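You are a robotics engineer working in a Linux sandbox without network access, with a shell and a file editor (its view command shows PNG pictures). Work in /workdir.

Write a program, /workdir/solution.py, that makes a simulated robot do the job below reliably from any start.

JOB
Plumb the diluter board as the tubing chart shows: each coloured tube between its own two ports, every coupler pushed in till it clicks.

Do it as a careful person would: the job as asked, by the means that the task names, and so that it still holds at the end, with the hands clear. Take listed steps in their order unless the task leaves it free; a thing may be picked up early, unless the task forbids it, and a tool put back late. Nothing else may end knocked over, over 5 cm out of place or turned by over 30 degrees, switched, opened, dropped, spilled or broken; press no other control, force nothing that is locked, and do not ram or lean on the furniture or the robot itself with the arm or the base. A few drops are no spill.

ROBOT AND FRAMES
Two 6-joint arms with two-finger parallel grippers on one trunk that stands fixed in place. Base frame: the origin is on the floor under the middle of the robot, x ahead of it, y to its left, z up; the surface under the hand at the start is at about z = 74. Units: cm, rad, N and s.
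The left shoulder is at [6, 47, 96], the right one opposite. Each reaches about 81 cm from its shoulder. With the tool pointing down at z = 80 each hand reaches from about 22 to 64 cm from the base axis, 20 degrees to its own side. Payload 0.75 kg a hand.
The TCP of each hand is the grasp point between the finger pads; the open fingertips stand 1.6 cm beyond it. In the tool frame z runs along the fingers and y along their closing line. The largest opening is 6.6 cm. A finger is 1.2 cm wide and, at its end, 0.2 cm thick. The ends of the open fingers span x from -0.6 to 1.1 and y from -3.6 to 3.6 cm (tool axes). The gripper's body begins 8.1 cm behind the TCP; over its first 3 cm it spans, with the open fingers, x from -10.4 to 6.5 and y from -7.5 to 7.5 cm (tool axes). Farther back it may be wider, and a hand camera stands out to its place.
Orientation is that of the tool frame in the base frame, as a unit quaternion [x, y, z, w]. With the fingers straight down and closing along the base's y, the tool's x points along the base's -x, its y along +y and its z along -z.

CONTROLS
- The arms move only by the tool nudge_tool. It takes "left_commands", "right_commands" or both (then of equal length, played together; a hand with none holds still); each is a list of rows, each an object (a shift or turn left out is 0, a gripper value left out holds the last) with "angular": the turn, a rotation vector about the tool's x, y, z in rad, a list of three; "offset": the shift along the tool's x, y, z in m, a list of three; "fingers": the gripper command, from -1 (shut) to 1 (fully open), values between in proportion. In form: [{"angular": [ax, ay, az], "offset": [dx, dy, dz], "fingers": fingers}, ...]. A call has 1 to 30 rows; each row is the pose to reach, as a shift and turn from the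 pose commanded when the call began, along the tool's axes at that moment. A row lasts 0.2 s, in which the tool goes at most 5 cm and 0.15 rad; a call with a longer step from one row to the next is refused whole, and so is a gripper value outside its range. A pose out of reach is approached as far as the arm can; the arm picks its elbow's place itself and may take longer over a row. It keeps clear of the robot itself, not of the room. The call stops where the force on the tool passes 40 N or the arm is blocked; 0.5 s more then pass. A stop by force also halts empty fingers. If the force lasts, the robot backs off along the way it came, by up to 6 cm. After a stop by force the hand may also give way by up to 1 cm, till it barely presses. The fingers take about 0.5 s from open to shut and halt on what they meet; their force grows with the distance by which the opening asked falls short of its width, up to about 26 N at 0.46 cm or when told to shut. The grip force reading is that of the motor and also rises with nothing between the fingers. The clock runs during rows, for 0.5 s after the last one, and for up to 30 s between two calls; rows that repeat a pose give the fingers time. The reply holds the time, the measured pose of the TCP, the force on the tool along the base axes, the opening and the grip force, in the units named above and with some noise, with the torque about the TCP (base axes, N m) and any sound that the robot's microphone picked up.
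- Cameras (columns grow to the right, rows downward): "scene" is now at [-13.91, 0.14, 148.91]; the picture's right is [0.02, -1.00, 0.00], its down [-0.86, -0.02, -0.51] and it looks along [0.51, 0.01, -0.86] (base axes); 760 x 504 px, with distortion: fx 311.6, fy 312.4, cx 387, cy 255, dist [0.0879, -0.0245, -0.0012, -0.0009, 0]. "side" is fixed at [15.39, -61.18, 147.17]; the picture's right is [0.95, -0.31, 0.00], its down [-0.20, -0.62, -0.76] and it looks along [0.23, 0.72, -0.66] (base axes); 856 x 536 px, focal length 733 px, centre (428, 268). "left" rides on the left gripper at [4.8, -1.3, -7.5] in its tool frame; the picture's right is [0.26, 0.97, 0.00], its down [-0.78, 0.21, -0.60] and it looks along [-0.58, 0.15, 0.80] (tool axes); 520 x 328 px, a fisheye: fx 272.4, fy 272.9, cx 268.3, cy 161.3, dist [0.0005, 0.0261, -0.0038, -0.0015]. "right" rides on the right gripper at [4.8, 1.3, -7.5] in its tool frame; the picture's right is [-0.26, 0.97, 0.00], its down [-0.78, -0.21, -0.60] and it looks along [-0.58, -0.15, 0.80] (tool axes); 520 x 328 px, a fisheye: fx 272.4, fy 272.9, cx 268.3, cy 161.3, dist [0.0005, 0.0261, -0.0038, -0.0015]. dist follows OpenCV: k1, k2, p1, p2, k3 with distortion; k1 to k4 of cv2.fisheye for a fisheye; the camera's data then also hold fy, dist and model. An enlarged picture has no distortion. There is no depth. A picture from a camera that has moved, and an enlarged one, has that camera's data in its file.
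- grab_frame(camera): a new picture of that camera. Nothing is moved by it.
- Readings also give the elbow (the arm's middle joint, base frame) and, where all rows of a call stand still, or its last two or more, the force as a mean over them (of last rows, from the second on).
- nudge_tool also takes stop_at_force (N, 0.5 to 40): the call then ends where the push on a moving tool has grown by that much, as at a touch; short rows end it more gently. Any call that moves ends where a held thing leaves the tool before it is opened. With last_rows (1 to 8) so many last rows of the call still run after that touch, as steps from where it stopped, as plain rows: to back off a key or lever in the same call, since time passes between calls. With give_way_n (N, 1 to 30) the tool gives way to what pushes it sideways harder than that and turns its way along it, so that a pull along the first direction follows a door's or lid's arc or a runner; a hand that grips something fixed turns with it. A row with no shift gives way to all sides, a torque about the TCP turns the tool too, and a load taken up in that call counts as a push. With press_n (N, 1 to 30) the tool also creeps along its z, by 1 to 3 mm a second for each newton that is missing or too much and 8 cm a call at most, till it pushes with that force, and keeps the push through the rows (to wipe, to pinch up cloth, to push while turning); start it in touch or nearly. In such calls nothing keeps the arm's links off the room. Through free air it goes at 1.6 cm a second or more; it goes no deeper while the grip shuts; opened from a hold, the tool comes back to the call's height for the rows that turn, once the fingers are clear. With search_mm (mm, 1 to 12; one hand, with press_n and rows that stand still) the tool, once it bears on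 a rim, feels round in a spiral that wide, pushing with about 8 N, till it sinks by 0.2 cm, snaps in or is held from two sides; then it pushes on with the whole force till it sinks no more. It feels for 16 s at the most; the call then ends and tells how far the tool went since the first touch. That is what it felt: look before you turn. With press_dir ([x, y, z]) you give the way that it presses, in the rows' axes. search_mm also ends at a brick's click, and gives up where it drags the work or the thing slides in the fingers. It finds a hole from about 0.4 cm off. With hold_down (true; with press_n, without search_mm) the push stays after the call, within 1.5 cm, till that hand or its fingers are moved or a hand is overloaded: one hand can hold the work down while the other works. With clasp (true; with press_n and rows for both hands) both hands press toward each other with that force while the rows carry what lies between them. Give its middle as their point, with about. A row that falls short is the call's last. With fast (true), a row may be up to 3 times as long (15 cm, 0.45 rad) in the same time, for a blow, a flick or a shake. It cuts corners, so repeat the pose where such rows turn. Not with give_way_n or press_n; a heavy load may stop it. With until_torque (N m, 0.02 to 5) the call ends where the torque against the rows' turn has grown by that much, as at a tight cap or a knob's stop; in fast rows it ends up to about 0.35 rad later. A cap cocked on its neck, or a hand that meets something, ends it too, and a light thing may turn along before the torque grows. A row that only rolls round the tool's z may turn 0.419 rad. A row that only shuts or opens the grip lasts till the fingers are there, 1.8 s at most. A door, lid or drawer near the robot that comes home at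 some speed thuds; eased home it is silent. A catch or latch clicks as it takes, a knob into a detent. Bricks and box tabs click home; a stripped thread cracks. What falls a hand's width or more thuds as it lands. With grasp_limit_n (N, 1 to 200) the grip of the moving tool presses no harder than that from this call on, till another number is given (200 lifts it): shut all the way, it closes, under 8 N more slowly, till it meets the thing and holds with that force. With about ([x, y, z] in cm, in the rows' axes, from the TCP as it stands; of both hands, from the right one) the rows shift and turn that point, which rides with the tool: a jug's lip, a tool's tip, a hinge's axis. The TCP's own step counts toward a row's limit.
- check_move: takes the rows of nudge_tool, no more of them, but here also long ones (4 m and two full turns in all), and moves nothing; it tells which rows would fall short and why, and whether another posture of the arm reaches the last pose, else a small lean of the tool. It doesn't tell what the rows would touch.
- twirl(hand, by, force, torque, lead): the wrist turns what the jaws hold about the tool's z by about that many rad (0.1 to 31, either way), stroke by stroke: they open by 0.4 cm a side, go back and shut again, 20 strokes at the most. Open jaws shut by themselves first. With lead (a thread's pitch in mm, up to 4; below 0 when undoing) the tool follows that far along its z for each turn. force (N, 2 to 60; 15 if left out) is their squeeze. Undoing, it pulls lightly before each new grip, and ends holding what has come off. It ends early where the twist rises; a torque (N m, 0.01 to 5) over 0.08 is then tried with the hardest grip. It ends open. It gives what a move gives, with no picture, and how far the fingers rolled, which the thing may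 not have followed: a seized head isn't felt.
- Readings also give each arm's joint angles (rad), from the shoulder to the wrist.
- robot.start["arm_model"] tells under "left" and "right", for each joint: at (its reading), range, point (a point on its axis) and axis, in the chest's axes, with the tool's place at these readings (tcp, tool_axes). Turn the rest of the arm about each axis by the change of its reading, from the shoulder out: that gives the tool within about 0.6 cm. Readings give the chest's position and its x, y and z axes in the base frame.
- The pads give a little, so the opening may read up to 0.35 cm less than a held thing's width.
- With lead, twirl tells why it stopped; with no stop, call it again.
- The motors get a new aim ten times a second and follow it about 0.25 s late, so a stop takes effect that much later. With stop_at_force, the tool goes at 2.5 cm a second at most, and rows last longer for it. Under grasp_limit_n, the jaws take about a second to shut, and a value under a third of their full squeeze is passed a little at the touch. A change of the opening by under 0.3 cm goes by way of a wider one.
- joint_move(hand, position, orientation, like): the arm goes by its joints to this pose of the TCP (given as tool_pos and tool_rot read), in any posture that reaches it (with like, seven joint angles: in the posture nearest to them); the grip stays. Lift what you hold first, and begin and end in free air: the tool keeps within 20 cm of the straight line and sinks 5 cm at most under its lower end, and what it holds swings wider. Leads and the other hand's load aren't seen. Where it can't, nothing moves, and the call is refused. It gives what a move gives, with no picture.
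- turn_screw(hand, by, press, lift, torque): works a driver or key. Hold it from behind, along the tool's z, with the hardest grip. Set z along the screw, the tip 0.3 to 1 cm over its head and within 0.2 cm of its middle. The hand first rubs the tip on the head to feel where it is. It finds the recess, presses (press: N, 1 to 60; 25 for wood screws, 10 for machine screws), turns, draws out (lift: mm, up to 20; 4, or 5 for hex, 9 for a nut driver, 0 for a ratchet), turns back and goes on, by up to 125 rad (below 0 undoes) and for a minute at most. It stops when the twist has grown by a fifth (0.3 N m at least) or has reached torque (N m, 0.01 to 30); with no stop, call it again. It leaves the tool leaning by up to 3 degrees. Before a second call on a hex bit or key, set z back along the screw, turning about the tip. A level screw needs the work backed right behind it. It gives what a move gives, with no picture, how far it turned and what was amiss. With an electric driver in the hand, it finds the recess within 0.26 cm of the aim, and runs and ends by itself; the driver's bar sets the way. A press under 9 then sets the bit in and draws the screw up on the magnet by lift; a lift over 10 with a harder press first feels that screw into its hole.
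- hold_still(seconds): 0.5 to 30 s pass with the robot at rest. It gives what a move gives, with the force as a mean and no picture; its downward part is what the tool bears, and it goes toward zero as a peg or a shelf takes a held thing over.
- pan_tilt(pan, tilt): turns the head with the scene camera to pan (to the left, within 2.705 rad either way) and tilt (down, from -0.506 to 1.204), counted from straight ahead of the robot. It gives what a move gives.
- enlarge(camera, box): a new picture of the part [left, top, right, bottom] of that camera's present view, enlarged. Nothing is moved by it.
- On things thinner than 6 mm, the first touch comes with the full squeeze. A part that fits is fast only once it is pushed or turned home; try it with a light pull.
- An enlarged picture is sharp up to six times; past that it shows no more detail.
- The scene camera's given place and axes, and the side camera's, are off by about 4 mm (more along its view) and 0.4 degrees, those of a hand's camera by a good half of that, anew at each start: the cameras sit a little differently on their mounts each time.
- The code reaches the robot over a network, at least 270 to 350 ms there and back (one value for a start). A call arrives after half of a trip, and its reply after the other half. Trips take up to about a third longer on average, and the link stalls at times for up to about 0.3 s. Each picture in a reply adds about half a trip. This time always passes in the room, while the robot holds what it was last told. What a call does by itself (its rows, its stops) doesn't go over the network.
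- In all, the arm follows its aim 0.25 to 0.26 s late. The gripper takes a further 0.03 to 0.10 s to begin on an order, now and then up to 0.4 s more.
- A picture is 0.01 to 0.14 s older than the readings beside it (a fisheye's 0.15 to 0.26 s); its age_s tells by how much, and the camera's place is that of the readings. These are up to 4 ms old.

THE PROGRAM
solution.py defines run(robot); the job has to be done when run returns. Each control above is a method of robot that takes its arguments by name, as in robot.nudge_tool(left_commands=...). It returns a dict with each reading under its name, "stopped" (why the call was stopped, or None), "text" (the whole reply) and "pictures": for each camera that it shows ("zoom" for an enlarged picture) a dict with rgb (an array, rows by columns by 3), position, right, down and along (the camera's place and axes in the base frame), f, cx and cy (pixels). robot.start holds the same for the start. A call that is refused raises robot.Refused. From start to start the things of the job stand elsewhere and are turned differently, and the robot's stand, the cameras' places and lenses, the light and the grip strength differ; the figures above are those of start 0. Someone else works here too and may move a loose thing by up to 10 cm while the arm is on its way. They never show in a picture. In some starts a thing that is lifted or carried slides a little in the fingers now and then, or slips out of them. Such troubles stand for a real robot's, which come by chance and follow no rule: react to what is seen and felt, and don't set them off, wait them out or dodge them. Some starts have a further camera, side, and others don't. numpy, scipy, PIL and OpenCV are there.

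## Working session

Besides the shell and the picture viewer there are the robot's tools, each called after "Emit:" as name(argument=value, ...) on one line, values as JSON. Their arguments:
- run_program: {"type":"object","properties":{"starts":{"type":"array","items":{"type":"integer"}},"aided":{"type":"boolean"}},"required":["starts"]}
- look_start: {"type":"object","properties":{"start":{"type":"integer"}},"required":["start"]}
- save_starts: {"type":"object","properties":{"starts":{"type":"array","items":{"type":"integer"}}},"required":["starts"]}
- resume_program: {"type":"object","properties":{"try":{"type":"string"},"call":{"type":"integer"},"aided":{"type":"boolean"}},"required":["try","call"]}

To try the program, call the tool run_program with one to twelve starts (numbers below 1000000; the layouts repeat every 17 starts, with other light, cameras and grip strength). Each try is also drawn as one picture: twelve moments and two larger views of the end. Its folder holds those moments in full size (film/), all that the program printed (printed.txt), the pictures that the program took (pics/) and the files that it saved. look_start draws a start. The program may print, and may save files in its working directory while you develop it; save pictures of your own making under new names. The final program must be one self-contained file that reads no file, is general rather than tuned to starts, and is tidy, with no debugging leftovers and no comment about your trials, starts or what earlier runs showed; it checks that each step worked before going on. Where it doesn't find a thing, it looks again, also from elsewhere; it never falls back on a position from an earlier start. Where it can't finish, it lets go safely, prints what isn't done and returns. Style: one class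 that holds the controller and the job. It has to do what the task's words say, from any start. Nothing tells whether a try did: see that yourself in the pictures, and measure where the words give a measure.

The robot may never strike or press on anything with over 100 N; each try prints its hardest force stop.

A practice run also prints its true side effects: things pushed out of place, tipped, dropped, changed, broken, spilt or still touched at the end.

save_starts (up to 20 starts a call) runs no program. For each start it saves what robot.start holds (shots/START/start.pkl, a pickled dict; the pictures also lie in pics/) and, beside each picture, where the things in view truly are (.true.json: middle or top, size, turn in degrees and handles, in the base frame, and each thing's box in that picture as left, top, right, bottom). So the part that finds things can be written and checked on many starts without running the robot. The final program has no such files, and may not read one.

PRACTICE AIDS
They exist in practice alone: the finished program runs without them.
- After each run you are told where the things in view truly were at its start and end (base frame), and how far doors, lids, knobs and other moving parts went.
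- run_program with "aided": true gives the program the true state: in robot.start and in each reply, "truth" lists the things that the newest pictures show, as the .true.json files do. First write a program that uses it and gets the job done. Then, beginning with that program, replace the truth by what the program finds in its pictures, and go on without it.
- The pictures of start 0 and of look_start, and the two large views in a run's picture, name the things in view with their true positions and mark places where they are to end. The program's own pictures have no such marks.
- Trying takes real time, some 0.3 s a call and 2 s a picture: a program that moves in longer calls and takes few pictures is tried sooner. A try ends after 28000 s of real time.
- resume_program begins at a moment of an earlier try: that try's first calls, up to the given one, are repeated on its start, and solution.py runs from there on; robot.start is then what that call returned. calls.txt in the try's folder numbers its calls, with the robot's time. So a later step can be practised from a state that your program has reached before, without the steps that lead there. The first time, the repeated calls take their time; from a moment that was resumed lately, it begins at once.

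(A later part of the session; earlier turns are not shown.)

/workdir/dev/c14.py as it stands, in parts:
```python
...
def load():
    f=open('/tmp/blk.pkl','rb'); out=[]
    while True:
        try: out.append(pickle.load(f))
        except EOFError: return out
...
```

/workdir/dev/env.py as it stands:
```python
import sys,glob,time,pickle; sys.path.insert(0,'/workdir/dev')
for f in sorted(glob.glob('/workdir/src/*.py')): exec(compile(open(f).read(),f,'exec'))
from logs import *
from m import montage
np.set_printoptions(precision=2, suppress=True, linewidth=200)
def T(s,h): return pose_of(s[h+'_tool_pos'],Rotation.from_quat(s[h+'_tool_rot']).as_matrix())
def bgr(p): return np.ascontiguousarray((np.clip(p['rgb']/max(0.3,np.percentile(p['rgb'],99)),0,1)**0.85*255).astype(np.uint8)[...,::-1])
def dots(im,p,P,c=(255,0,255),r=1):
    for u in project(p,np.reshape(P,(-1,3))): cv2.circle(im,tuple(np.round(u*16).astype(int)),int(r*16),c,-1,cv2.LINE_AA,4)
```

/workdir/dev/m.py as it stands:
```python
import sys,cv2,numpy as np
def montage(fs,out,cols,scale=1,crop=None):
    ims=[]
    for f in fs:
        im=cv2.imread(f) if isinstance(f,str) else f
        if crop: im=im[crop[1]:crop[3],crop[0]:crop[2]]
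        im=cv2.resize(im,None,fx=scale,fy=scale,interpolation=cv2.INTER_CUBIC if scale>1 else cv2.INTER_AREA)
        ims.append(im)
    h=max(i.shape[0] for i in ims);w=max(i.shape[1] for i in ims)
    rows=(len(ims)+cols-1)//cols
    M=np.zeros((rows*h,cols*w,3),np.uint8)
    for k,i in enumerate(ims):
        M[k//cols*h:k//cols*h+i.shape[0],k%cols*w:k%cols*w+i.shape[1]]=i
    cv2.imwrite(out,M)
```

Emit:
run_program(starts=[340000,340001,340002,340003,340004,340005,340006,340007,340008,340009,340010,340011])

```text
start 340000: the program ran to its end; ended at 999 s after 416 calls; force stops 0; side effects: none; picture: runs/042_start340000/film.png
truly, at the start (base frame, cm): black tube middle [24.9, 11.6, 74.3]; black coupler middle [25.8, 30.6, 74.7], turned -3.0 degrees; black coupler middle [23.7, -7.3, 74.7], turned -3.0 degrees; blue tube middle [28.3, 4.3, 74.3]; blue coupler middle [27.8, 19.2, 74.7], turned 1.0 degrees; blue coupler middle [28.5, -10.7, 74.7], turned 1.0 degrees; green tube middle [32.4, 15.3, 74.4]; green coupler middle [34.0, 28.7, 74.7], turned -7.0 degrees; green coupler middle [30.6, 2.0, 74.7], turned -7.0 degrees; red tube middle [38.2, -5.2, 74.4]; red coupler middle [35.9, 7.1, 74.7], turned 10.0 degrees; red coupler middle [40.4, -17.5, 74.7], turned 10.0 degrees; yellow tube middle [40.1, 10.0, 74.4]; yellow coupler middle [39.7, 22.5, 74.7], turned 1.0 degrees; yellow coupler middle [40.3, -2.5, 74.7], turned 1.0 degrees; crusted mirror middle [52.5, -35.0, 76.0], turned -90.0 degrees
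truly, at the end (base frame, cm): black tube middle [49.8, -3.0, 87.0]; black coupler middle [46.6, 8.5, 78.8], turned -58.0 degrees; black coupler middle [54.2, -13.0, 78.7], turned 179.0 degrees; blue tube middle [55.1, 18.1, 86.3]; blue coupler middle [54.2, 25.0, 78.7], turned -58.0 degrees; blue coupler middle [55.8, 12.0, 78.7], turned 171.0 degrees; green tube middle [51.6, 0.9, 85.9]; green coupler middle [46.6, 2.0, 78.7], turned -68.0 degrees; green coupler middle [55.8, 0.0, 78.7], turned -121.0 degrees; red tube middle [47.3, 20.9, 85.5]; red coupler middle [47.8, 25.0, 78.7], turned -77.0 degrees; red coupler middle [46.6, 17.9, 78.7], turned -115.0 degrees; yellow tube middle [47.2, -9.0, 85.5]; yellow coupler middle [46.6, -6.0, 78.7], turned -52.0 degrees; yellow coupler middle [47.8, -13.0, 78.7], turned -35.0 degrees; thumb nut middle [41.7, -47.8, 82.8], turned -90.0 degrees
All ten couplers clicked home.

start 340001: the program ran to its end; ended at 854 s after 380 calls; force stops 0; side effects: none; picture: runs/042_start340001/film.png
truly, at the start (base frame, cm): black tube middle [30.9, -5.6, 74.3]; black coupler middle [29.5, 13.4, 74.7], turned 4.0 degrees; black coupler middle [31.9, -24.6, 74.7], turned 4.0 degrees; blue tube middle [33.0, -1.4, 74.3]; blue coupler middle [33.2, 13.6, 74.7], turned -1.0 degrees; blue coupler middle [32.6, -16.4, 74.7], turned -1.0 degrees; green tube middle [37.0, 5.9, 74.4]; green coupler middle [37.4, 19.4, 74.7], turned -2.0 degrees; green coupler middle [36.4, -7.6, 74.7], turned -2.0 degrees; red tube middle [38.4, -6.3, 74.4]; red coupler middle [39.1, 6.2, 74.7], turned -4.0 degrees; red coupler middle [37.4, -18.8, 74.7], turned -4.0 degrees; yellow tube middle [43.6, 11.1, 74.4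]; yellow coupler middle [44.5, 23.6, 74.7], turned -5.0 degrees; yellow coupler middle [42.5, -1.3, 74.7], turned -5.0 degrees
truly, at the end (base frame, cm): black tube middle [55.7, -6.9, 87.2]; black coupler middle [51.6, 3.5, 78.7], turned 50.0 degrees; black coupler middle [59.2, -18.0, 78.7], turned -88.0 degrees; blue tube middle [60.1, 13.1, 86.3]; blue coupler middle [59.2, 20.0, 78.7], turned -45.0 degrees; blue coupler middle [60.8, 7.0, 78.7], turned 163.0 degrees; green tube middle [56.6, -4.1, 85.9]; green coupler middle [51.6, -3.0, 78.7], turned -55.0 degrees; green coupler middle [60.8, -5.0, 78.7], turned -106.0 degrees; red tube middle [52.4, 16.0, 85.5]; red coupler middle [52.8, 20.0, 78.7], turned -65.0 degrees; red coupler middle [51.6, 13.0, 78.7], turned -115.0 degrees; yellow tube middle [52.4, -13.9, 85.5]; yellow coupler middle [51.6, -11.0, 78.7], turned -30.0 degrees; yellow coupler middle [52.8, -18.0, 78.7], turned -68.0 degrees; thumb nut middle [46.7, -52.8, 82.8], turned -90.0 degrees
All ten couplers clicked home.

start 340002: the program ran to its end; ended at 850 s after 392 calls; force stops 0; side effects: none; picture: runs/042_start340002/film.png
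truly, at the start (base frame, cm): black tube middle [26.7, 1.8, 74.3]; black coupler middle [29.1, 20.6, 74.7], turned -8.0 degrees; black coupler middle [23.9, -17.0, 74.7], turned -8.0 degrees; blue tube middle [28.8, -10.0, 74.3]; blue coupler middle [29.2, 5.0, 74.7], turned -2.0 degrees; blue coupler middle [28.2, -25.0, 74.7], turned -2.0 degrees; green tube middle [31.8, -1.9, 74.4]; green coupler middle [30.3, 11.6, 74.7], turned 5.0 degrees; green coupler middle [32.9, -15.3, 74.7], turned 5.0 degrees; red tube middle [35.2, -9.6, 74.4]; red coupler middle [36.3, 2.9, 74.7], turned -5.0 degrees; red coupler middle [34.0, -22.0, 74.7], turned -5.0 degrees; yellow tube middle [39.0, -0.1, 74.4]; yellow coupler middle [37.1, 12.3, 74.7], turned 8.0 degrees; yellow coupler middle [40.7, -12.5, 74.7], turned 8.0 degrees
truly, at the end (base frame, cm): black tube middle [50.8, -12.4, 87.2]; black coupler middle [46.6, -1.5, 78.7], turned -54.0 degrees; black coupler middle [54.2, -23.0, 78.7], turned -149.0 degrees; blue tube middle [55.3, 8.8, 86.4]; blue coupler middle [54.2, 15.0, 78.7], turned 42.0 degrees; blue coupler middle [55.8, 2.0, 78.7], turned -81.0 degrees; green tube middle [51.4, -9.1, 85.9]; green coupler middle [46.6, -8.0, 78.7], turned -64.0 degrees; green coupler middle [55.8, -10.0, 78.7], turned -84.0 degrees; red tube middle [47.3, 11.0, 85.5]; red coupler middle [47.8, 15.0, 78.7], turned -73.0 degrees; red coupler middle [46.6, 8.0, 78.7], turned -118.0 degrees; yellow tube middle [47.6, -20.0, 85.5]; yellow coupler middle [46.6, -16.0, 78.7], turned -21.0 degrees; yellow coupler middle [47.8, -23.0, 78.7], turned -93.0 degrees; thumb nut middle [41.7, -57.8, 82.8], turned -90.0 degrees
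All ten couplers clicked home.

start 340003: the program ran to its end; ended at 788 s after 330 calls; force stops 0; side effects: none; picture: runs/042_start340003/film.png
truly, at the start (base frame, cm): black tube middle [28.6, 7.2, 74.3]; black coupler middle [28.1, 26.2, 74.7], turned 1.0 degrees; black coupler middle [28.7, -11.8, 74.7], turned 1.0 degrees; blue tube middle [32.4, -4.1, 74.3]; blue coupler middle [33.8, 10.8, 74.7], turned -6.0 degrees; blue coupler middle [30.8, -19.1, 74.7], turned -6.0 degrees; green tube middle [38.1, 10.2, 74.4]; green coupler middle [38.8, 23.7, 74.7], turned -4.0 degrees; green coupler middle [37.2, -3.3, 74.7], turned -3.0 degrees; red tube middle [43.8, -13.6, 74.4]; red coupler middle [42.3, -1.2, 74.7], turned 10.0 degrees; red coupler middle [43.7, -26.1, 74.7], turned -4.0 degrees; yellow tube middle [40.6, -2.5, 74.4]; yellow coupler middle [43.8, 9.5, 74.7], turned -15.0 degrees; yellow coupler middle [37.3, -14.6, 74.7], turned -15.0 degrees; crusted mirror middle [57.5, -40.0, 76.0], turned -90.0 degrees
truly, at the end (base frame, cm): black tube middle [55.8, -7.1, 87.3]; black coupler middle [51.6, 3.5, 78.7], turned -54.0 degrees; black coupler middle [59.2, -18.0, 78.7], turned -99.0 degrees; blue tube middle [60.0, 13.2, 86.4]; blue coupler middle [59.2, 20.0, 78.7], turned -54.0 degrees; blue coupler middle [60.8, 7.1, 78.7], turned 162.0 degrees; green tube middle [56.6, -4.0, 85.9]; green coupler middle [51.6, -3.0, 78.7], turned -54.0 degrees; green coupler middle [60.8, -5.0, 78.7], turned -86.0 degrees; red tube middle [52.5, 16.0, 85.5]; red coupler middle [52.8, 20.0, 78.7], turned -66.0 degrees; red coupler middle [51.6, 13.0, 78.7], turned -113.0 degrees; yellow tube middle [52.4, -13.8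, 85.5]; yellow coupler middle [51.6, -10.9, 78.7], turned 11.0 degrees; yellow coupler middle [52.8, -18.0, 78.7], turned -68.0 degrees; thumb nut middle [46.7, -52.8, 82.8], turned -90.0 degrees
All ten couplers clicked home.

start 340004: the program ran to its end; ended at 1050 s after 437 calls; force stops 0; side effects: none; picture: runs/042_start340004/film.png
truly, at the start (base frame, cm): black tube middle [23.4, -1.1, 74.3]; black coupler middle [23.7, 17.9, 74.7], turned -1.0 degrees; black coupler middle [22.8, -20.1, 74.7], turned -1.0 degrees; blue tube middle [29.0, -3.5, 74.3]; blue coupler middle [27.3, 11.4, 74.7], turned 6.0 degrees; blue coupler middle [30.4, -18.4, 74.7], turned 6.0 degrees; green tube middle [30.2, 5.9, 74.4]; green coupler middle [28.1, 19.2, 74.7], turned 9.0 degrees; green coupler middle [32.1, -7.5, 74.7], turned 9.0 degrees; red tube middle [36.5, -5.4, 74.4]; red coupler middle [35.4, 7.1, 74.7], turned 5.0 degrees; red coupler middle [37.5, -17.8, 74.7], turned 5.0 degrees; yellow tube middle [40.1, 8.3, 74.4]; yellow coupler middle [41.4, 20.7, 74.7], turned -7.0 degrees; yellow coupler middle [38.6, -4.1, 74.7], turned -7.0 degrees; tubing chart middle [70.1, -10.0, 87.3], turned -90.0 degrees
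truly, at the end (base frame, cm): black tube middle [50.7, -6.9, 87.2]; black coupler middle [46.6, 3.5, 78.7], turned 57.0 degrees; black coupler middle [54.2, -18.0, 78.7], turned -80.0 degrees; blue tube middle [55.0, 13.1, 86.3]; blue coupler middle [54.2, 20.0, 78.7], turned -60.0 degrees; blue coupler middle [55.8, 7.0, 78.7], turned 172.0 degrees; green tube middle [51.8, -4.3, 85.8]; green coupler middle [55.8, -5.0, 78.7], turned -49.0 degrees; green coupler middle [46.6, -3.0, 78.7], turned -69.0 degrees; red tube middle [47.3, 15.9, 85.5]; red coupler middle [47.8, 20.0, 78.7], turned -78.0 degrees; red coupler middle [46.6, 13.0, 78.7], turned -115.0 degrees; yellow tube middle [47.3, -13.9, 85.5]; yellow coupler middle [46.6, -11.0, 78.7], turned -32.0 degrees; yellow coupler middle [47.8, -18.0, 78.7], turned -61.0 degrees; thumb nut middle [41.7, -52.8, 82.8], turned -90.0 degrees
All ten couplers clicked home.

start 340005: the program ran to its end; ended at 914 s after 385 calls; force stops 0; side effects: none; picture: runs/042_start340005/film.png
truly, at the start (base frame, cm): black tube middle [30.0, 1.5, 74.3]; black coupler middle [30.6, 20.5, 74.7], turned -2.0 degrees; black coupler middle [29.0, -17.4, 74.7], turned -2.0 degrees; blue tube middle [36.7, -10.4, 74.3]; blue coupler middle [33.0, 4.2, 74.7], turned 14.0 degrees; blue coupler middle [40.2, -25.0, 74.7], turned 14.0 degrees; green tube middle [35.8, 10.7, 74.4]; green coupler middle [35.3, 24.2, 74.7], turned 2.0 degrees; green coupler middle [36.1, -2.8, 74.7], turned 2.0 degrees; red tube middle [40.6, -4.9, 74.4]; red coupler middle [40.8, 7.6, 74.7], turned -1.0 degrees; red coupler middle [40.2, -17.4, 74.7], turned -1.0 degrees; yellow tube middle [43.3, 9.0, 74.4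]; yellow coupler middle [41.4, 21.3, 74.7], turned 9.0 degrees; yellow coupler middle [45.1, -3.4, 74.7], turned 9.0 degrees
truly, at the end (base frame, cm): black tube middle [55.8, -6.8, 87.2]; black coupler middle [51.6, 3.5, 78.7], turned 71.0 degrees; black coupler middle [59.2, -18.0, 78.7], turned -89.0 degrees; blue tube middle [60.3, 13.1, 86.3]; blue coupler middle [59.2, 20.0, 78.7], turned -47.0 degrees; blue coupler middle [60.8, 7.0, 78.7], turned 160.0 degrees; green tube middle [56.6, -4.1, 85.9]; green coupler middle [51.6, -3.0, 78.7], turned -55.0 degrees; green coupler middle [60.8, -5.0, 78.7], turned -98.0 degrees; red tube middle [52.5, 16.0, 85.5]; red coupler middle [52.8, 20.0, 78.7], turned -65.0 degrees; red coupler middle [51.6, 13.0, 78.7], turned -116.0 degrees; yellow tube middle [52.4, -13.9, 85.5]; yellow coupler middle [51.6, -11.0, 78.7], turned -24.0 degrees; yellow coupler middle [52.8, -18.0, 78.7], turned -68.0 degrees; thumb nut middle [46.7, -52.8, 82.8], turned -90.0 degrees
All ten couplers clicked home.

start 340006: the program ran to its end; ended at 792 s after 338 calls; force stops 0; side effects: none; picture: runs/042_start340006/film.png
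truly, at the start (base frame, cm): black tube middle [22.7, -1.5, 74.3]; black coupler middle [22.3, 17.5, 74.7], turned 1.0 degrees; black coupler middle [22.8, -20.5, 74.7], turned 1.0 degrees; blue tube middle [28.1, 1.5, 74.3]; blue coupler middle [26.2, 16.4, 74.7], turned 6.0 degrees; blue coupler middle [29.6, -13.4, 74.7], turned 6.0 degrees; green tube middle [32.4, 15.4, 74.4]; green coupler middle [33.3, 28.9, 74.7], turned -4.0 degrees; green coupler middle [31.3, 1.9, 74.7], turned -4.0 degrees; red tube middle [36.6, 0.4, 74.4]; red coupler middle [36.4, 12.9, 74.7], turned 0.0 degrees; red coupler middle [36.6, -12.1, 74.7], turned 0.0 degrees; yellow tube middle [39.0, 16.2, 74.4]; yellow coupler middle [39.5, 28.7, 74.7], turned -2.0 degrees; yellow coupler middle [38.4, 3.7, 74.7], turned -2.0 degrees; crusted mirror middle [52.5, -35.0, 76.0], turned -90.0 degrees
truly, at the end (base frame, cm): black tube middle [50.7, -2.5, 87.2]; black coupler middle [46.6, 8.5, 78.7], turned -57.0 degrees; black coupler middle [54.2, -13.0, 78.7], turned -178.0 degrees; blue tube middle [55.1, 18.2, 86.4]; blue coupler middle [54.2, 25.0, 78.7], turned -65.0 degrees; blue coupler middle [55.8, 12.0, 78.7], turned -179.0 degrees; green tube middle [51.6, 0.9, 85.9]; green coupler middle [46.6, 2.0, 78.7], turned -65.0 degrees; green coupler middle [55.8, 0.0, 78.7], turned -122.0 degrees; red tube middle [47.2, 21.0, 85.5]; red coupler middle [47.8, 25.0, 78.7], turned -88.0 degrees; red coupler middle [46.6, 18.0, 78.7], turned -126.0 degrees; yellow tube middle [47.5, -8.9, 85.5]; yellow coupler middle [46.6, -5.9, 78.7], turned -27.0 degrees; yellow coupler middle [47.8, -13.0, 78.7], turned -58.0 degrees; thumb nut middle [41.7, -47.8, 82.8], turned -90.0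 degrees
All ten couplers clicked home.

start 340007: the program ran to its end; ended at 862 s after 378 calls; force stops 0; side effects: none; picture: runs/042_start340007/film.png
truly, at the start (base frame, cm): black tube middle [24.9, -0.2, 74.3]; black coupler middle [24.9, 18.8, 74.7], turned -1.0 degrees; black coupler middle [24.5, -19.2, 74.7], turned -1.0 degrees; blue tube middle [40.2, -12.6, 74.3]; blue coupler middle [41.3, 2.3, 74.7], turned -6.0 degrees; blue coupler middle [39.1, -27.6, 74.7], turned -4.0 degrees; green tube middle [34.5, 11.6, 74.6]; green coupler middle [39.1, 24.3, 74.7], turned -22.0 degrees; green coupler middle [29.3, -0.9, 74.7], turned 159.0 degrees; red tube middle [35.2, -9.5, 74.4]; red coupler middle [35.8, 3.0, 74.7], turned -3.0 degrees; red coupler middle [34.5, -22.0, 74.7], turned -3.0 degrees; yellow tube middle [34.9, 11.7, 74.4]; yellow coupler middle [31.7, 23.8, 74.7], turned 15.0 degrees; yellow coupler middle [37.9, -0.4, 74.7], turned 14.0 degrees; crusted mirror middle [52.5, -40.0, 76.0], turned -90.0 degrees
truly, at the end (base frame, cm): black tube middle [50.8, -6.9, 87.2]; black coupler middle [46.6, 3.5, 78.7], turned 47.0 degrees; black coupler middle [54.2, -18.0, 78.7], turned -96.0 degrees; blue tube middle [55.0, 13.3, 86.4]; blue coupler middle [54.2, 20.0, 78.7], turned -9.0 degrees; blue coupler middle [55.8, 7.0, 78.7], turned 132.0 degrees; green tube middle [51.0, -4.6, 85.8]; green coupler middle [46.6, -3.0, 78.7], turned 27.0 degrees; green coupler middle [55.8, -5.0, 78.7], turned 141.0 degrees; red tube middle [47.3, 16.0, 85.5]; red coupler middle [47.8, 20.0, 78.7], turned -72.0 degrees; red coupler middle [46.6, 13.0, 78.7], turned -120.0 degrees; yellow tube middle [47.4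, -14.0, 85.5]; yellow coupler middle [46.6, -11.0, 78.7], turned -28.0 degrees; yellow coupler middle [47.8, -18.0, 78.7], turned -65.0 degrees; thumb nut middle [41.7, -52.8, 82.8], turned -90.0 degrees
All ten couplers clicked home.

start 340008: the program ran to its end; ended at 924 s after 373 calls; force stops 0; side effects: none; picture: runs/042_start340008/film.png
truly, at the start (base frame, cm): black tube middle [28.6, -6.7, 74.3]; black coupler middle [29.2, 12.3, 74.7], turned -2.0 degrees; black coupler middle [27.7, -25.7, 74.7], turned -2.0 degrees; blue tube middle [35.2, -12.6, 74.3]; blue coupler middle [32.5, 2.2, 74.7], turned 10.0 degrees; blue coupler middle [37.7, -27.4, 74.7], turned 10.0 degrees; green tube middle [40.6, 6.8, 74.4]; green coupler middle [44.3, 19.8, 74.7], turned -17.0 degrees; green coupler middle [36.6, -6.1, 74.7], turned -16.0 degrees; red tube middle [40.9, -7.4, 74.6]; red coupler middle [36.4, 4.3, 74.7], turned 9.0 degrees; red coupler middle [44.8, -19.3, 74.7], turned 17.0 degrees; yellow tube middle [43.2, 0.1, 74.6]; yellow coupler middle [40.1, 12.2, 74.7], turned 3.0 degrees; yellow coupler middle [46.0, -12.1, 74.7], turned 13.0 degrees; crusted mirror middle [57.5, -45.0, 76.0], turned -90.0 degrees
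truly, at the end (base frame, cm): black tube middle [55.7, -11.9, 87.2]; black coupler middle [51.6, -1.5, 78.7], turned 82.0 degrees; black coupler middle [59.2, -23.0, 78.7], turned -90.0 degrees; blue tube middle [60.2, 8.0, 86.3]; blue coupler middle [59.2, 15.0, 78.7], turned -48.0 degrees; blue coupler middle [60.8, 2.0, 78.7], turned 148.0 degrees; green tube middle [58.8, -8.7, 83.0]; green coupler middle [60.8, -10.0, 78.7], turned 46.0 degrees; green coupler middle [51.7, -8.0, 78.7], turned -78.0 degrees; red tube middle [51.7, 11.1, 85.4]; red coupler middle [52.8, 15.0, 78.7], turned 155.0 degrees; red coupler middle [51.6, 8.0, 78.7], turned 8.0 degrees; yellow tube middle [51.9, -19.1, 85.4]; yellow coupler middle [51.6, -16.0, 78.7], turned -111.0 degrees; yellow coupler middle [52.8, -23.0, 78.7], turned 21.0 degrees; thumb nut middle [46.7, -57.8, 82.8], turned -90.0 degrees
All ten couplers clicked home.

start 340009: the program ran to its end; ended at 767 s after 348 calls; force stops 0; side effects: none; picture: runs/042_start340009/film.png
truly, at the start (base frame, cm): black tube middle [29.3, 6.5, 74.3]; black coupler middle [29.2, 25.5, 74.7], turned 0.0 degrees; black coupler middle [29.1, -12.5, 74.7], turned 0.0 degrees; blue tube middle [33.0, -0.7, 74.3]; blue coupler middle [31.9, 14.3, 74.7], turned 4.0 degrees; blue coupler middle [33.8, -15.7, 74.7], turned 4.0 degrees; green tube middle [37.4, 10.2, 74.4]; green coupler middle [38.1, 23.7, 74.7], turned -4.0 degrees; green coupler middle [36.5, -3.2, 74.7], turned -4.0 degrees; red tube middle [41.8, -4.6, 74.4]; red coupler middle [39.4, 7.6, 74.7], turned 9.0 degrees; red coupler middle [44.3, -16.9, 74.7], turned 12.0 degrees; yellow tube middle [43.9, 9.2, 74.4]; yellow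 coupler middle [42.2, 21.6, 74.7], turned 5.0 degrees; yellow coupler middle [46.2, -3.1, 74.7], turned 12.0 degrees; crusted mirror middle [57.5, -35.0, 76.0], turned -90.0 degrees
truly, at the end (base frame, cm): black tube middle [55.8, -2.4, 87.3]; black coupler middle [51.6, 8.5, 78.7], turned -59.0 degrees; black coupler middle [59.2, -13.0, 78.7], turned -133.0 degrees; blue tube middle [60.3, 18.1, 86.3]; blue coupler middle [59.2, 25.0, 78.7], turned -58.0 degrees; blue coupler middle [60.8, 12.0, 78.7], turned 168.0 degrees; green tube middle [56.9, 1.1, 85.8]; green coupler middle [51.6, 2.0, 78.7], turned -57.0 degrees; green coupler middle [60.8, 0.0, 78.7], turned -140.0 degrees; red tube middle [52.4, 20.9, 85.5]; red coupler middle [52.8, 25.0, 78.7], turned -70.0 degrees; red coupler middle [51.6, 18.0, 78.7], turned -97.0 degrees; yellow tube middle [52.7, -9.9, 85.5]; yellow coupler middle [51.6, -6.0, 78.7], turned 2.0 degrees; yellow coupler middle [52.8, -13.0, 78.7], turned -119.0 degrees; thumb nut middle [46.7, -47.8, 82.8], turned -90.0 degrees
All ten couplers clicked home.

start 340010: the program ran to its end; ended at 963 s after 433 calls; force stops 0; side effects: none; picture: runs/042_start340010/film.png
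truly, at the start (base frame, cm): black tube middle [28.1, -2.3, 74.3]; black coupler middle [28.2, 16.7, 74.7], turned -1.0 degrees; black coupler middle [27.7, -21.3, 74.7], turned -1.0 degrees; blue tube middle [32.4, 2.4, 74.3]; blue coupler middle [32.6, 17.4, 74.7], turned -1.0 degrees; blue coupler middle [32.0, -12.6, 74.7], turned -1.0 degrees; green tube middle [39.5, 10.6, 74.4]; green coupler middle [41.3, 24.0, 74.7], turned -8.0 degrees; green coupler middle [37.4, -2.7, 74.7], turned -8.0 degrees; red tube middle [40.2, -7.5, 74.4]; red coupler middle [40.6, 4.9, 74.7], turned -2.0 degrees; red coupler middle [39.7, -20.0, 74.7], turned -2.0 degrees; yellow tube middle [44.6, 2.7, 74.4]; yellow coupler middle [44.7, 15.2, 74.7], turned 0.0 degrees; yellow coupler middle [44.5, -9.8, 74.7], turned 0.0 degrees; crusted mirror middle [57.5, -40.0, 76.0], turned -90.0 degrees
truly, at the end (base frame, cm): black tube middle [54.9, -7.4, 87.2]; black coupler middle [51.6, 3.5, 78.7], turned -11.0 degrees; black coupler middle [59.2, -18.0, 78.7], turned -94.0 degrees; blue tube middle [60.1, 13.0, 86.3]; blue coupler middle [59.2, 20.0, 78.7], turned -43.0 degrees; blue coupler middle [60.8, 7.0, 78.7], turned 160.0 degrees; green tube middle [56.5, -4.0, 85.9]; green coupler middle [51.6, -3.0, 78.7], turned -53.0 degrees; green coupler middle [60.8, -5.0, 78.7], turned -126.0 degrees; red tube middle [52.5, 16.0, 85.5]; red coupler middle [52.8, 20.0, 78.7], turned -63.0 degrees; red coupler middle [51.6, 13.0, 78.7], turned -109.0 degrees; yellow tube middle [52.5, -14.0, 85.5]; yellow coupler middle [51.6, -11.0, 78.7], turned -26.0 degrees; yellow coupler middle [52.8, -18.0, 78.7], turned -73.0 degrees; thumb nut middle [46.7, -52.8, 82.8], turned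 -90.0 degrees
All ten couplers clicked home.

start 340011: the program ran to its end; ended at 991 s after 421 calls; force stops 0; side effects: none; picture: runs/042_start340011/film.png
truly, at the start (base frame, cm): black tube middle [42.4, -10.1, 74.3]; black coupler middle [46.1, 8.5, 74.7], turned -10.0 degrees; black coupler middle [38.4, -28.7, 74.7], turned -11.0 degrees; blue tube middle [30.2, -10.3, 74.3]; blue coupler middle [32.4, 4.6, 74.7], turned -9.0 degrees; blue coupler middle [27.8, -25.1, 74.7], turned -9.0 degrees; green tube middle [35.9, 1.3, 74.4]; green coupler middle [35.2, 14.8, 74.7], turned 2.0 degrees; green coupler middle [36.3, -12.2, 74.7], turned 2.0 degrees; red tube middle [39.3, -8.3, 74.4]; red coupler middle [41.1, 4.1, 74.7], turned -9.0 degrees; red coupler middle [37.3, -20.6, 74.7], turned -9.0 degrees; yellow tube middle [44.3, 3.9, 74.7]; yellow coupler middle [42.4, 16.3, 74.7], turned 6.0 degrees; yellow coupler middle [46.3, -8.4, 74.7], turned 3.0 degrees
truly, at the end (base frame, cm): black tube middle [56.1, -6.7, 87.2]; black coupler middle [51.6, 3.5, 78.7], turned 61.0 degrees; black coupler middle [59.2, -18.0, 78.7], turned -88.0 degrees; blue tube middle [60.2, 13.1, 86.3]; blue coupler middle [59.2, 20.0, 78.7], turned -45.0 degrees; blue coupler middle [60.8, 7.0, 78.7], turned 158.0 degrees; green tube middle [56.5, -4.4, 85.9]; green coupler middle [51.6, -3.0, 78.7], turned -53.0 degrees; green coupler middle [60.8, -5.0, 78.7], turned -151.0 degrees; red tube middle [52.3, 16.0, 85.5]; red coupler middle [52.8, 20.0, 78.7], turned -63.0 degrees; red coupler middle [51.6, 13.0, 78.7], turned -152.0 degrees; yellow tube middle [52.3, -13.9, 85.5]; yellow coupler middle [51.6, -11.0, 78.7],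 turned -13.0 degrees; yellow coupler middle [52.8, -18.0, 78.7], turned -59.0 degrees; thumb nut middle [46.7, -52.8, 82.8], turned -90.0 degrees
All ten couplers clicked home.
```

View /workdir/runs/042_start340008/film.png

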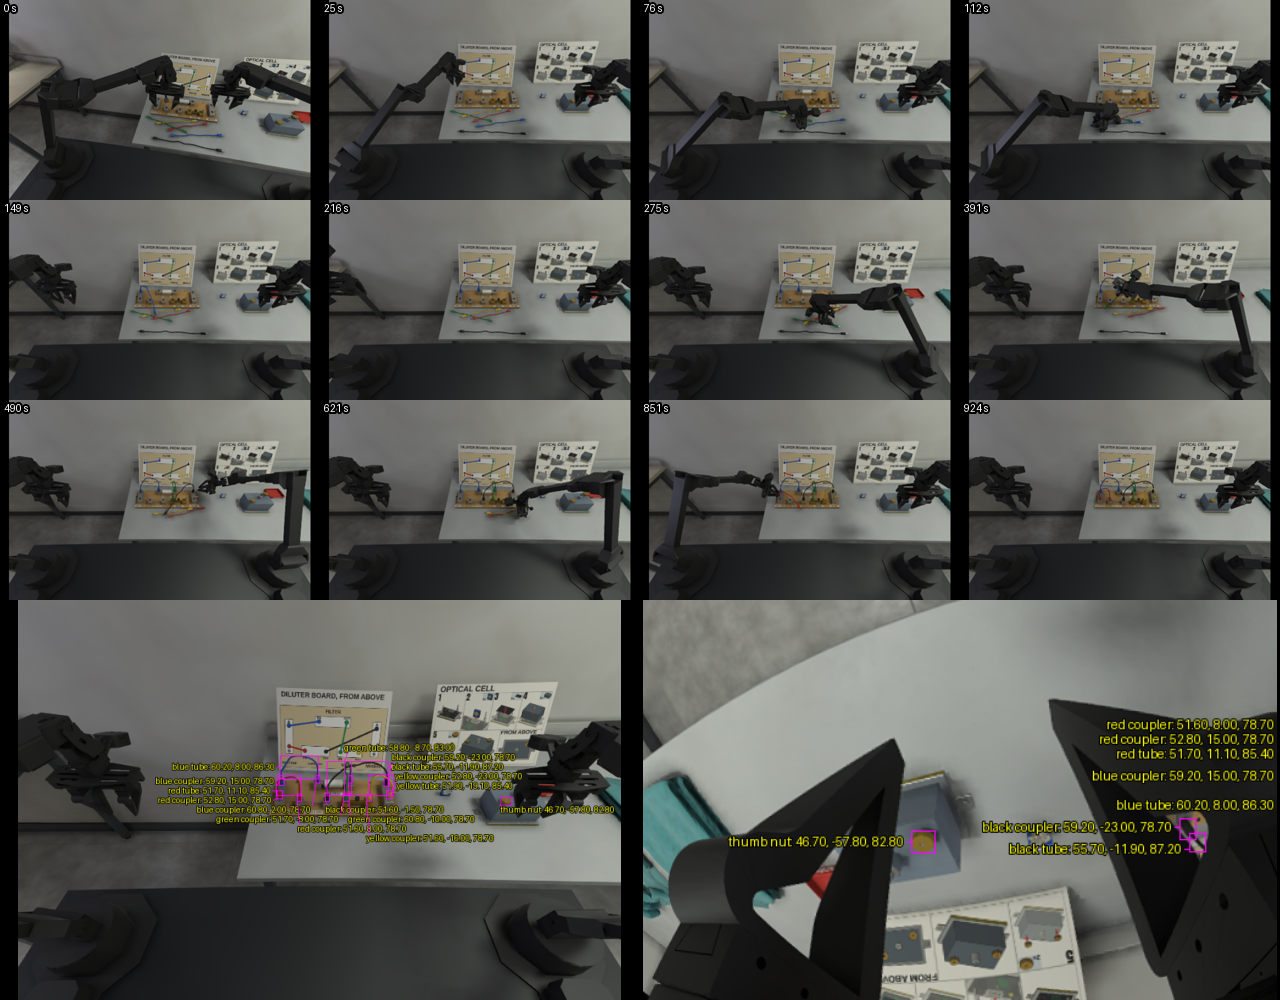

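```bash
cd /workdir; ls runs/042_start340008 runs/042_start340008/film; ls runs/042_start340008/pics | tail -8; cat dev/pl.py; cat dev/pp.py
```

```text
runs/042_start340008:
calls.txt
film
film.png
pics
printed.txt
solution.py

runs/042_start340008/film:
00_0s.png
01_25s.png
02_76s.png
03_112s.png
04_149s.png
05_216s.png
06_275s.png
07_391s.png
08_490s.png
09_621s.png
10_851s.png
11_924s.png
412_zoom.json
412_zoom.png
419_zoom.json
419_zoom.png
420_zoom.json
420_zoom.png
421_zoom.json
421_zoom.png
import sys; sys.path.insert(0,'/workdir/dev')
from m import montage
import cv2
# pl.py run cols size crop(l,t,r,b fractions or -) ids...
run,cols,size,crop=sys.argv[1],int(sys.argv[2]),int(sys.argv[3]),sys.argv[4]; ims=[]
for n in map(int,sys.argv[5:]):
    im=cv2.imread('/workdir/runs/%s/pics/%03d_zoom.png'%(run,n))
    if crop!='-':
        l,t,r,b=map(float,crop.split(',')); h,w=im.shape[:2]; im=im[int(t*h):int(b*h),int(l*w):int(r*w)]
    im=cv2.resize(im,None,fx=size/max(im.shape),fy=size/max(im.shape),interpolation=cv2.INTER_CUBIC)
    im=cv2.convertScaleAbs(im,alpha=1.35)
    cv2.putText(im,str(n),(4,16),0,0.6,(0,255,255),2); ims.append(im)
montage(ims,'/workdir/view/a.png',cols)
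import sys,glob; sys.path.insert(0,'/workdir/dev')
from m import montage
import cv2
# pp.py run cols size first last
run,cols,size,a,b=sys.argv[1],*map(int,sys.argv[2:6]); ims=[]
for f in sorted(glob.glob('/workdir/runs/%s/pics/*_zoom.png'%run)):
    n=int(f.split('/')[-1].split('_')[0])
    if a<=n<=b:
        im=cv2.imread(f); im=cv2.resize(im,None,fx=size/max(im.shape),fy=size/max(im.shape),interpolation=cv2.INTER_AREA)
        cv2.putText(im,str(n),(4,16),0,0.6,(0,255,255),2); ims.append(im)
montage(ims,'/workdir/view/a.png',cols)
```

```bash
cd /workdir; python dev/pl.py 042_start340008 1 1300 0.15,0.0,0.8,0.65 421
```

```text
(no output)
```

View /workdir/view/a.png

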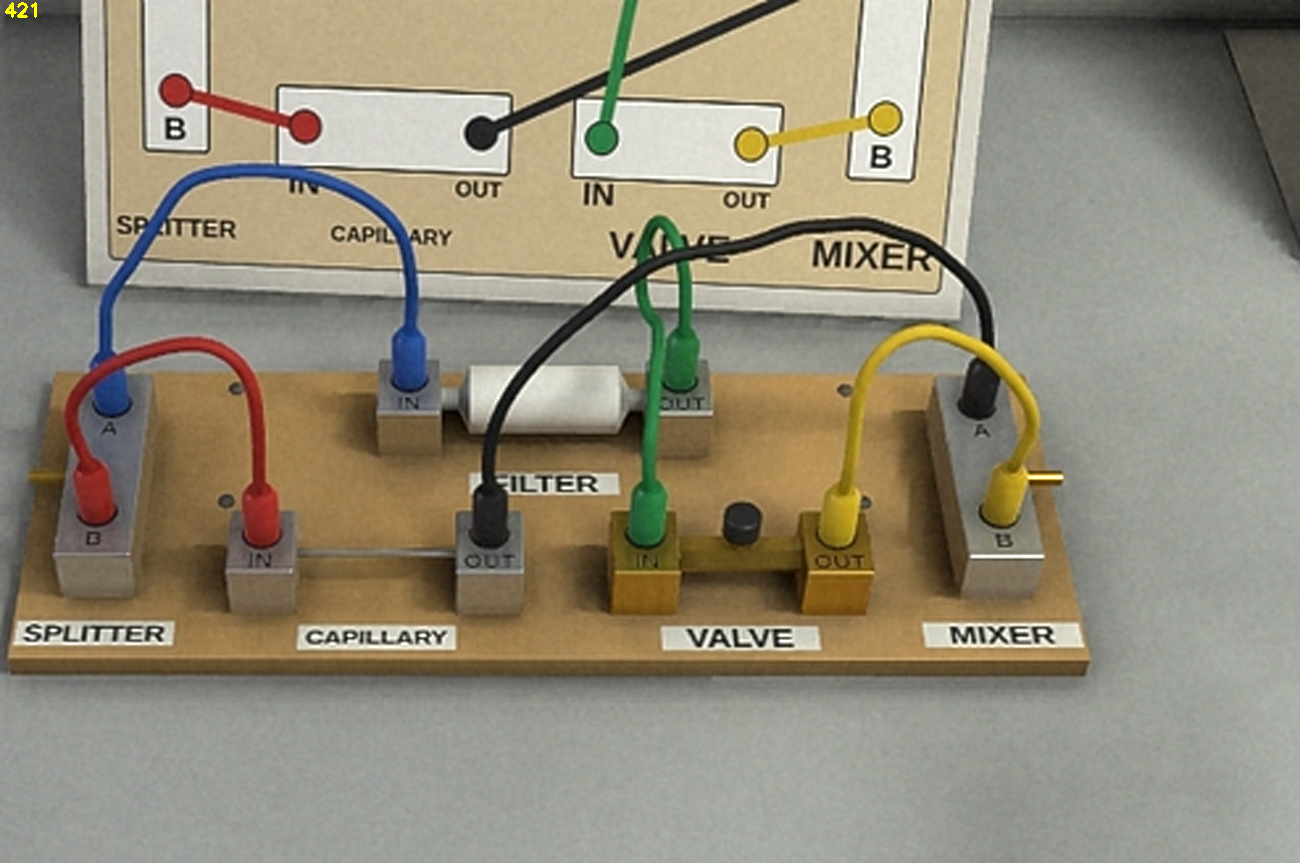

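```bash
cd /workdir; python - <<'E'
import json,glob
ids=[]
for f in sorted(glob.glob('runs/042_start340008/pics/*_zoom.json')):
    d=json.load(open(f)); p=d.get('position')
    if p and p[2]>130: ids.append(int(f.split('/')[-1][:3]))
print(ids)
E
sed -n 1,5p runs/042_start340008/calls.txt | cut -c1-200
```

```text
[9, 10, 27, 45, 75, 113, 129, 164, 178, 212, 240, 270, 285, 325, 354, 369, 393, 419, 420, 421]
1 0.9 s joint_move
2 6.6 s nudge_tool
3 7.7 s joint_move
4 12.3 s nudge_tool
5 13.8 s pan_tilt
```

```bash
cd /workdir; python dev/pl.py 042_start340008 3 520 0.15,0.0,0.85,0.8 113 129 164 178 212 240
```

```text
(no output)
```

View /workdir/view/a.png

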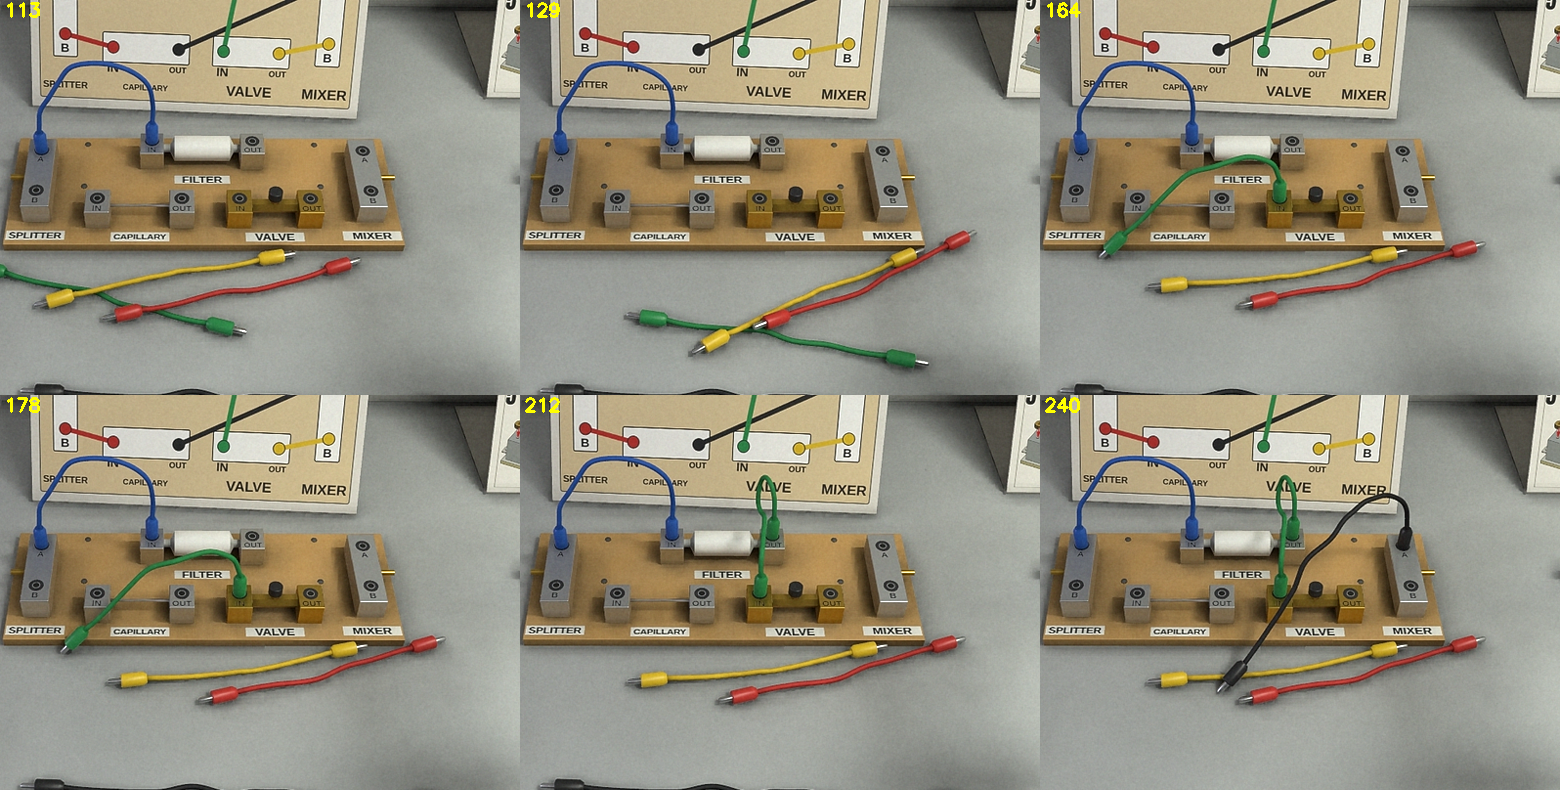

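```bash
cd /workdir; python dev/pp.py 042_start340008 5 300 165 211; grep -n "" runs/042_start340008/calls.txt | sed -n 160,210p | cut -d: -f2- | tr '\n' ';'; cat dev/w5.py; cat dev/st.py
```

```text
160 402.2 s enlarge;161 403.9 s nudge_tool;162 410.9 s nudge_tool;163 416.2 s nudge_tool;164 416.6 s enlarge;165 419.4 s nudge_tool;166 419.7 s enlarge;167 422.0 s nudge_tool;168 422.4 s enlarge;169 425.3 s nudge_tool;170 425.7 s enlarge;171 428.4 s nudge_tool;172 429.8 s nudge_tool;173 431.3 s nudge_tool;174 433.0 s nudge_tool;175 439.8 s nudge_tool;176 440.9 s nudge_tool;177 441.3 s enlarge;178 444.0 s joint_move;179 449.5 s nudge_tool;180 449.8 s enlarge;181 453.6 s nudge_tool;182 454.0 s enlarge;183 456.7 s nudge_tool;184 457.0 s enlarge;185 458.7 s nudge_tool;186 465.6 s nudge_tool;187 469.9 s nudge_tool;188 470.3 s enlarge;189 473.1 s nudge_tool;190 473.5 s enlarge;191 475.8 s nudge_tool;192 477.9 s nudge_tool;193 480.0 s nudge_tool;194 480.3 s enlarge;195 483.1 s nudge_tool;196 483.4 s enlarge;197 486.2 s nudge_tool;198 487.4 s nudge_tool;199 488.5 s nudge_tool;200 490.2 s nudge_tool;201 497.1 s nudge_tool;202 498.7 s nudge_tool;203 499.1 s enlarge;204 502.0 s joint_move;205 509.0 s nudge_tool;206 511.4 s nudge_tool;207 511.8 s enlarge;208 521.5 s nudge_tool;209 521.8 s enlarge;210 525.9 s nudge_tool;exec(open('/workdir/dev/st.py').read())
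P=state('041_start850008',int(sys.argv[1])); P.failures=[]
colour='green'; coupler=P.loose[colour][0]; print(B(P,coupler[0]),coupler[1])
for hand in SIDE:
    for cost,grasp in P.grasps(hand,colour,coupler,[GRIP_ANGLE])[:4]:
        held=moved(inverse(grasp),coupler)
        os_=sorted(P.deliveries(hand,colour,grasp,held,P.other_end(colour,coupler,[coupler])),key=lambda o:o['cost'])
        print(hand,'grasp %.1f'%cost,'heading %.0f'%np.degrees(heading_of(grasp[:3,2])),P.joints(hand,grasp))
        for o in os_[:4]:
            e,path=P.transport(o,P.arches(colour))
            print('    ',show(P,o),[B(P,s)[:2].round() for s in o['stops']],'yaw %.0f'%np.degrees(tilt_and_yaw(grasp,o['final'])[1]),'transport %.1f'%e)
            if e>6:
              for extra in (0,8):
                for timing in TIMINGS:
                    rise=straight(grasp,shifted(grasp,(81+extra-coupler[0][2])*UP),1.5)
                    p=rise+carrying(rise[-1],held[0],[s+extra*UP for s in o['stops']],*tilt_and_yaw(grasp,o['final']),timing)
                    q=np.array([P.joints(hand,x) for x in p]); m=np.minimum(q-JOINTS_LOW,JOINTS_HIGH-q)
                    if o is os_[0]: print('         ',extra,timing,'margins',m.min(0),'jump %.2f'%np.abs(np.diff(q,axis=0)).max(),'crowd %.1f'%P.crowding(hand,p[len(rise)-1::2],HELD_WIDTH,P.arches(colour),held))
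exec(open('/workdir/dev/env.py').read())
def state(run,n):
    d='/workdir/runs/%s/'%run; P=Plumber.__new__(Plumber); f=open(d+'states.pkl','rb')
    while True:
        k,st=pickle.load(f)
        if k==n: break
    P.lenses=pickle.load(open(d+'lenses.pkl','rb'))
    class R: start=dict(st['readings'],pictures=P.lenses)
    P.__init__(R()); P.__dict__.update(st); return P
def B(P,p): return carry(inverse(P.board),p)
def show(P,o):
    if o['cost']==np.inf: return 'NOPLAN'
    b=lambda p:'%.0f,%.0f'%tuple(B(P,carry(p,o['held'][0]))[:2])
    return '%.1f %s a%.0f %s>%s h%.0f'%(o['cost'],o['hand'][0],np.degrees(angle_between(o['held'][1],UP)),b(o['start']),o['port'] or b(o['final']),np.degrees(heading_of(o['final'][:3,2])))
```

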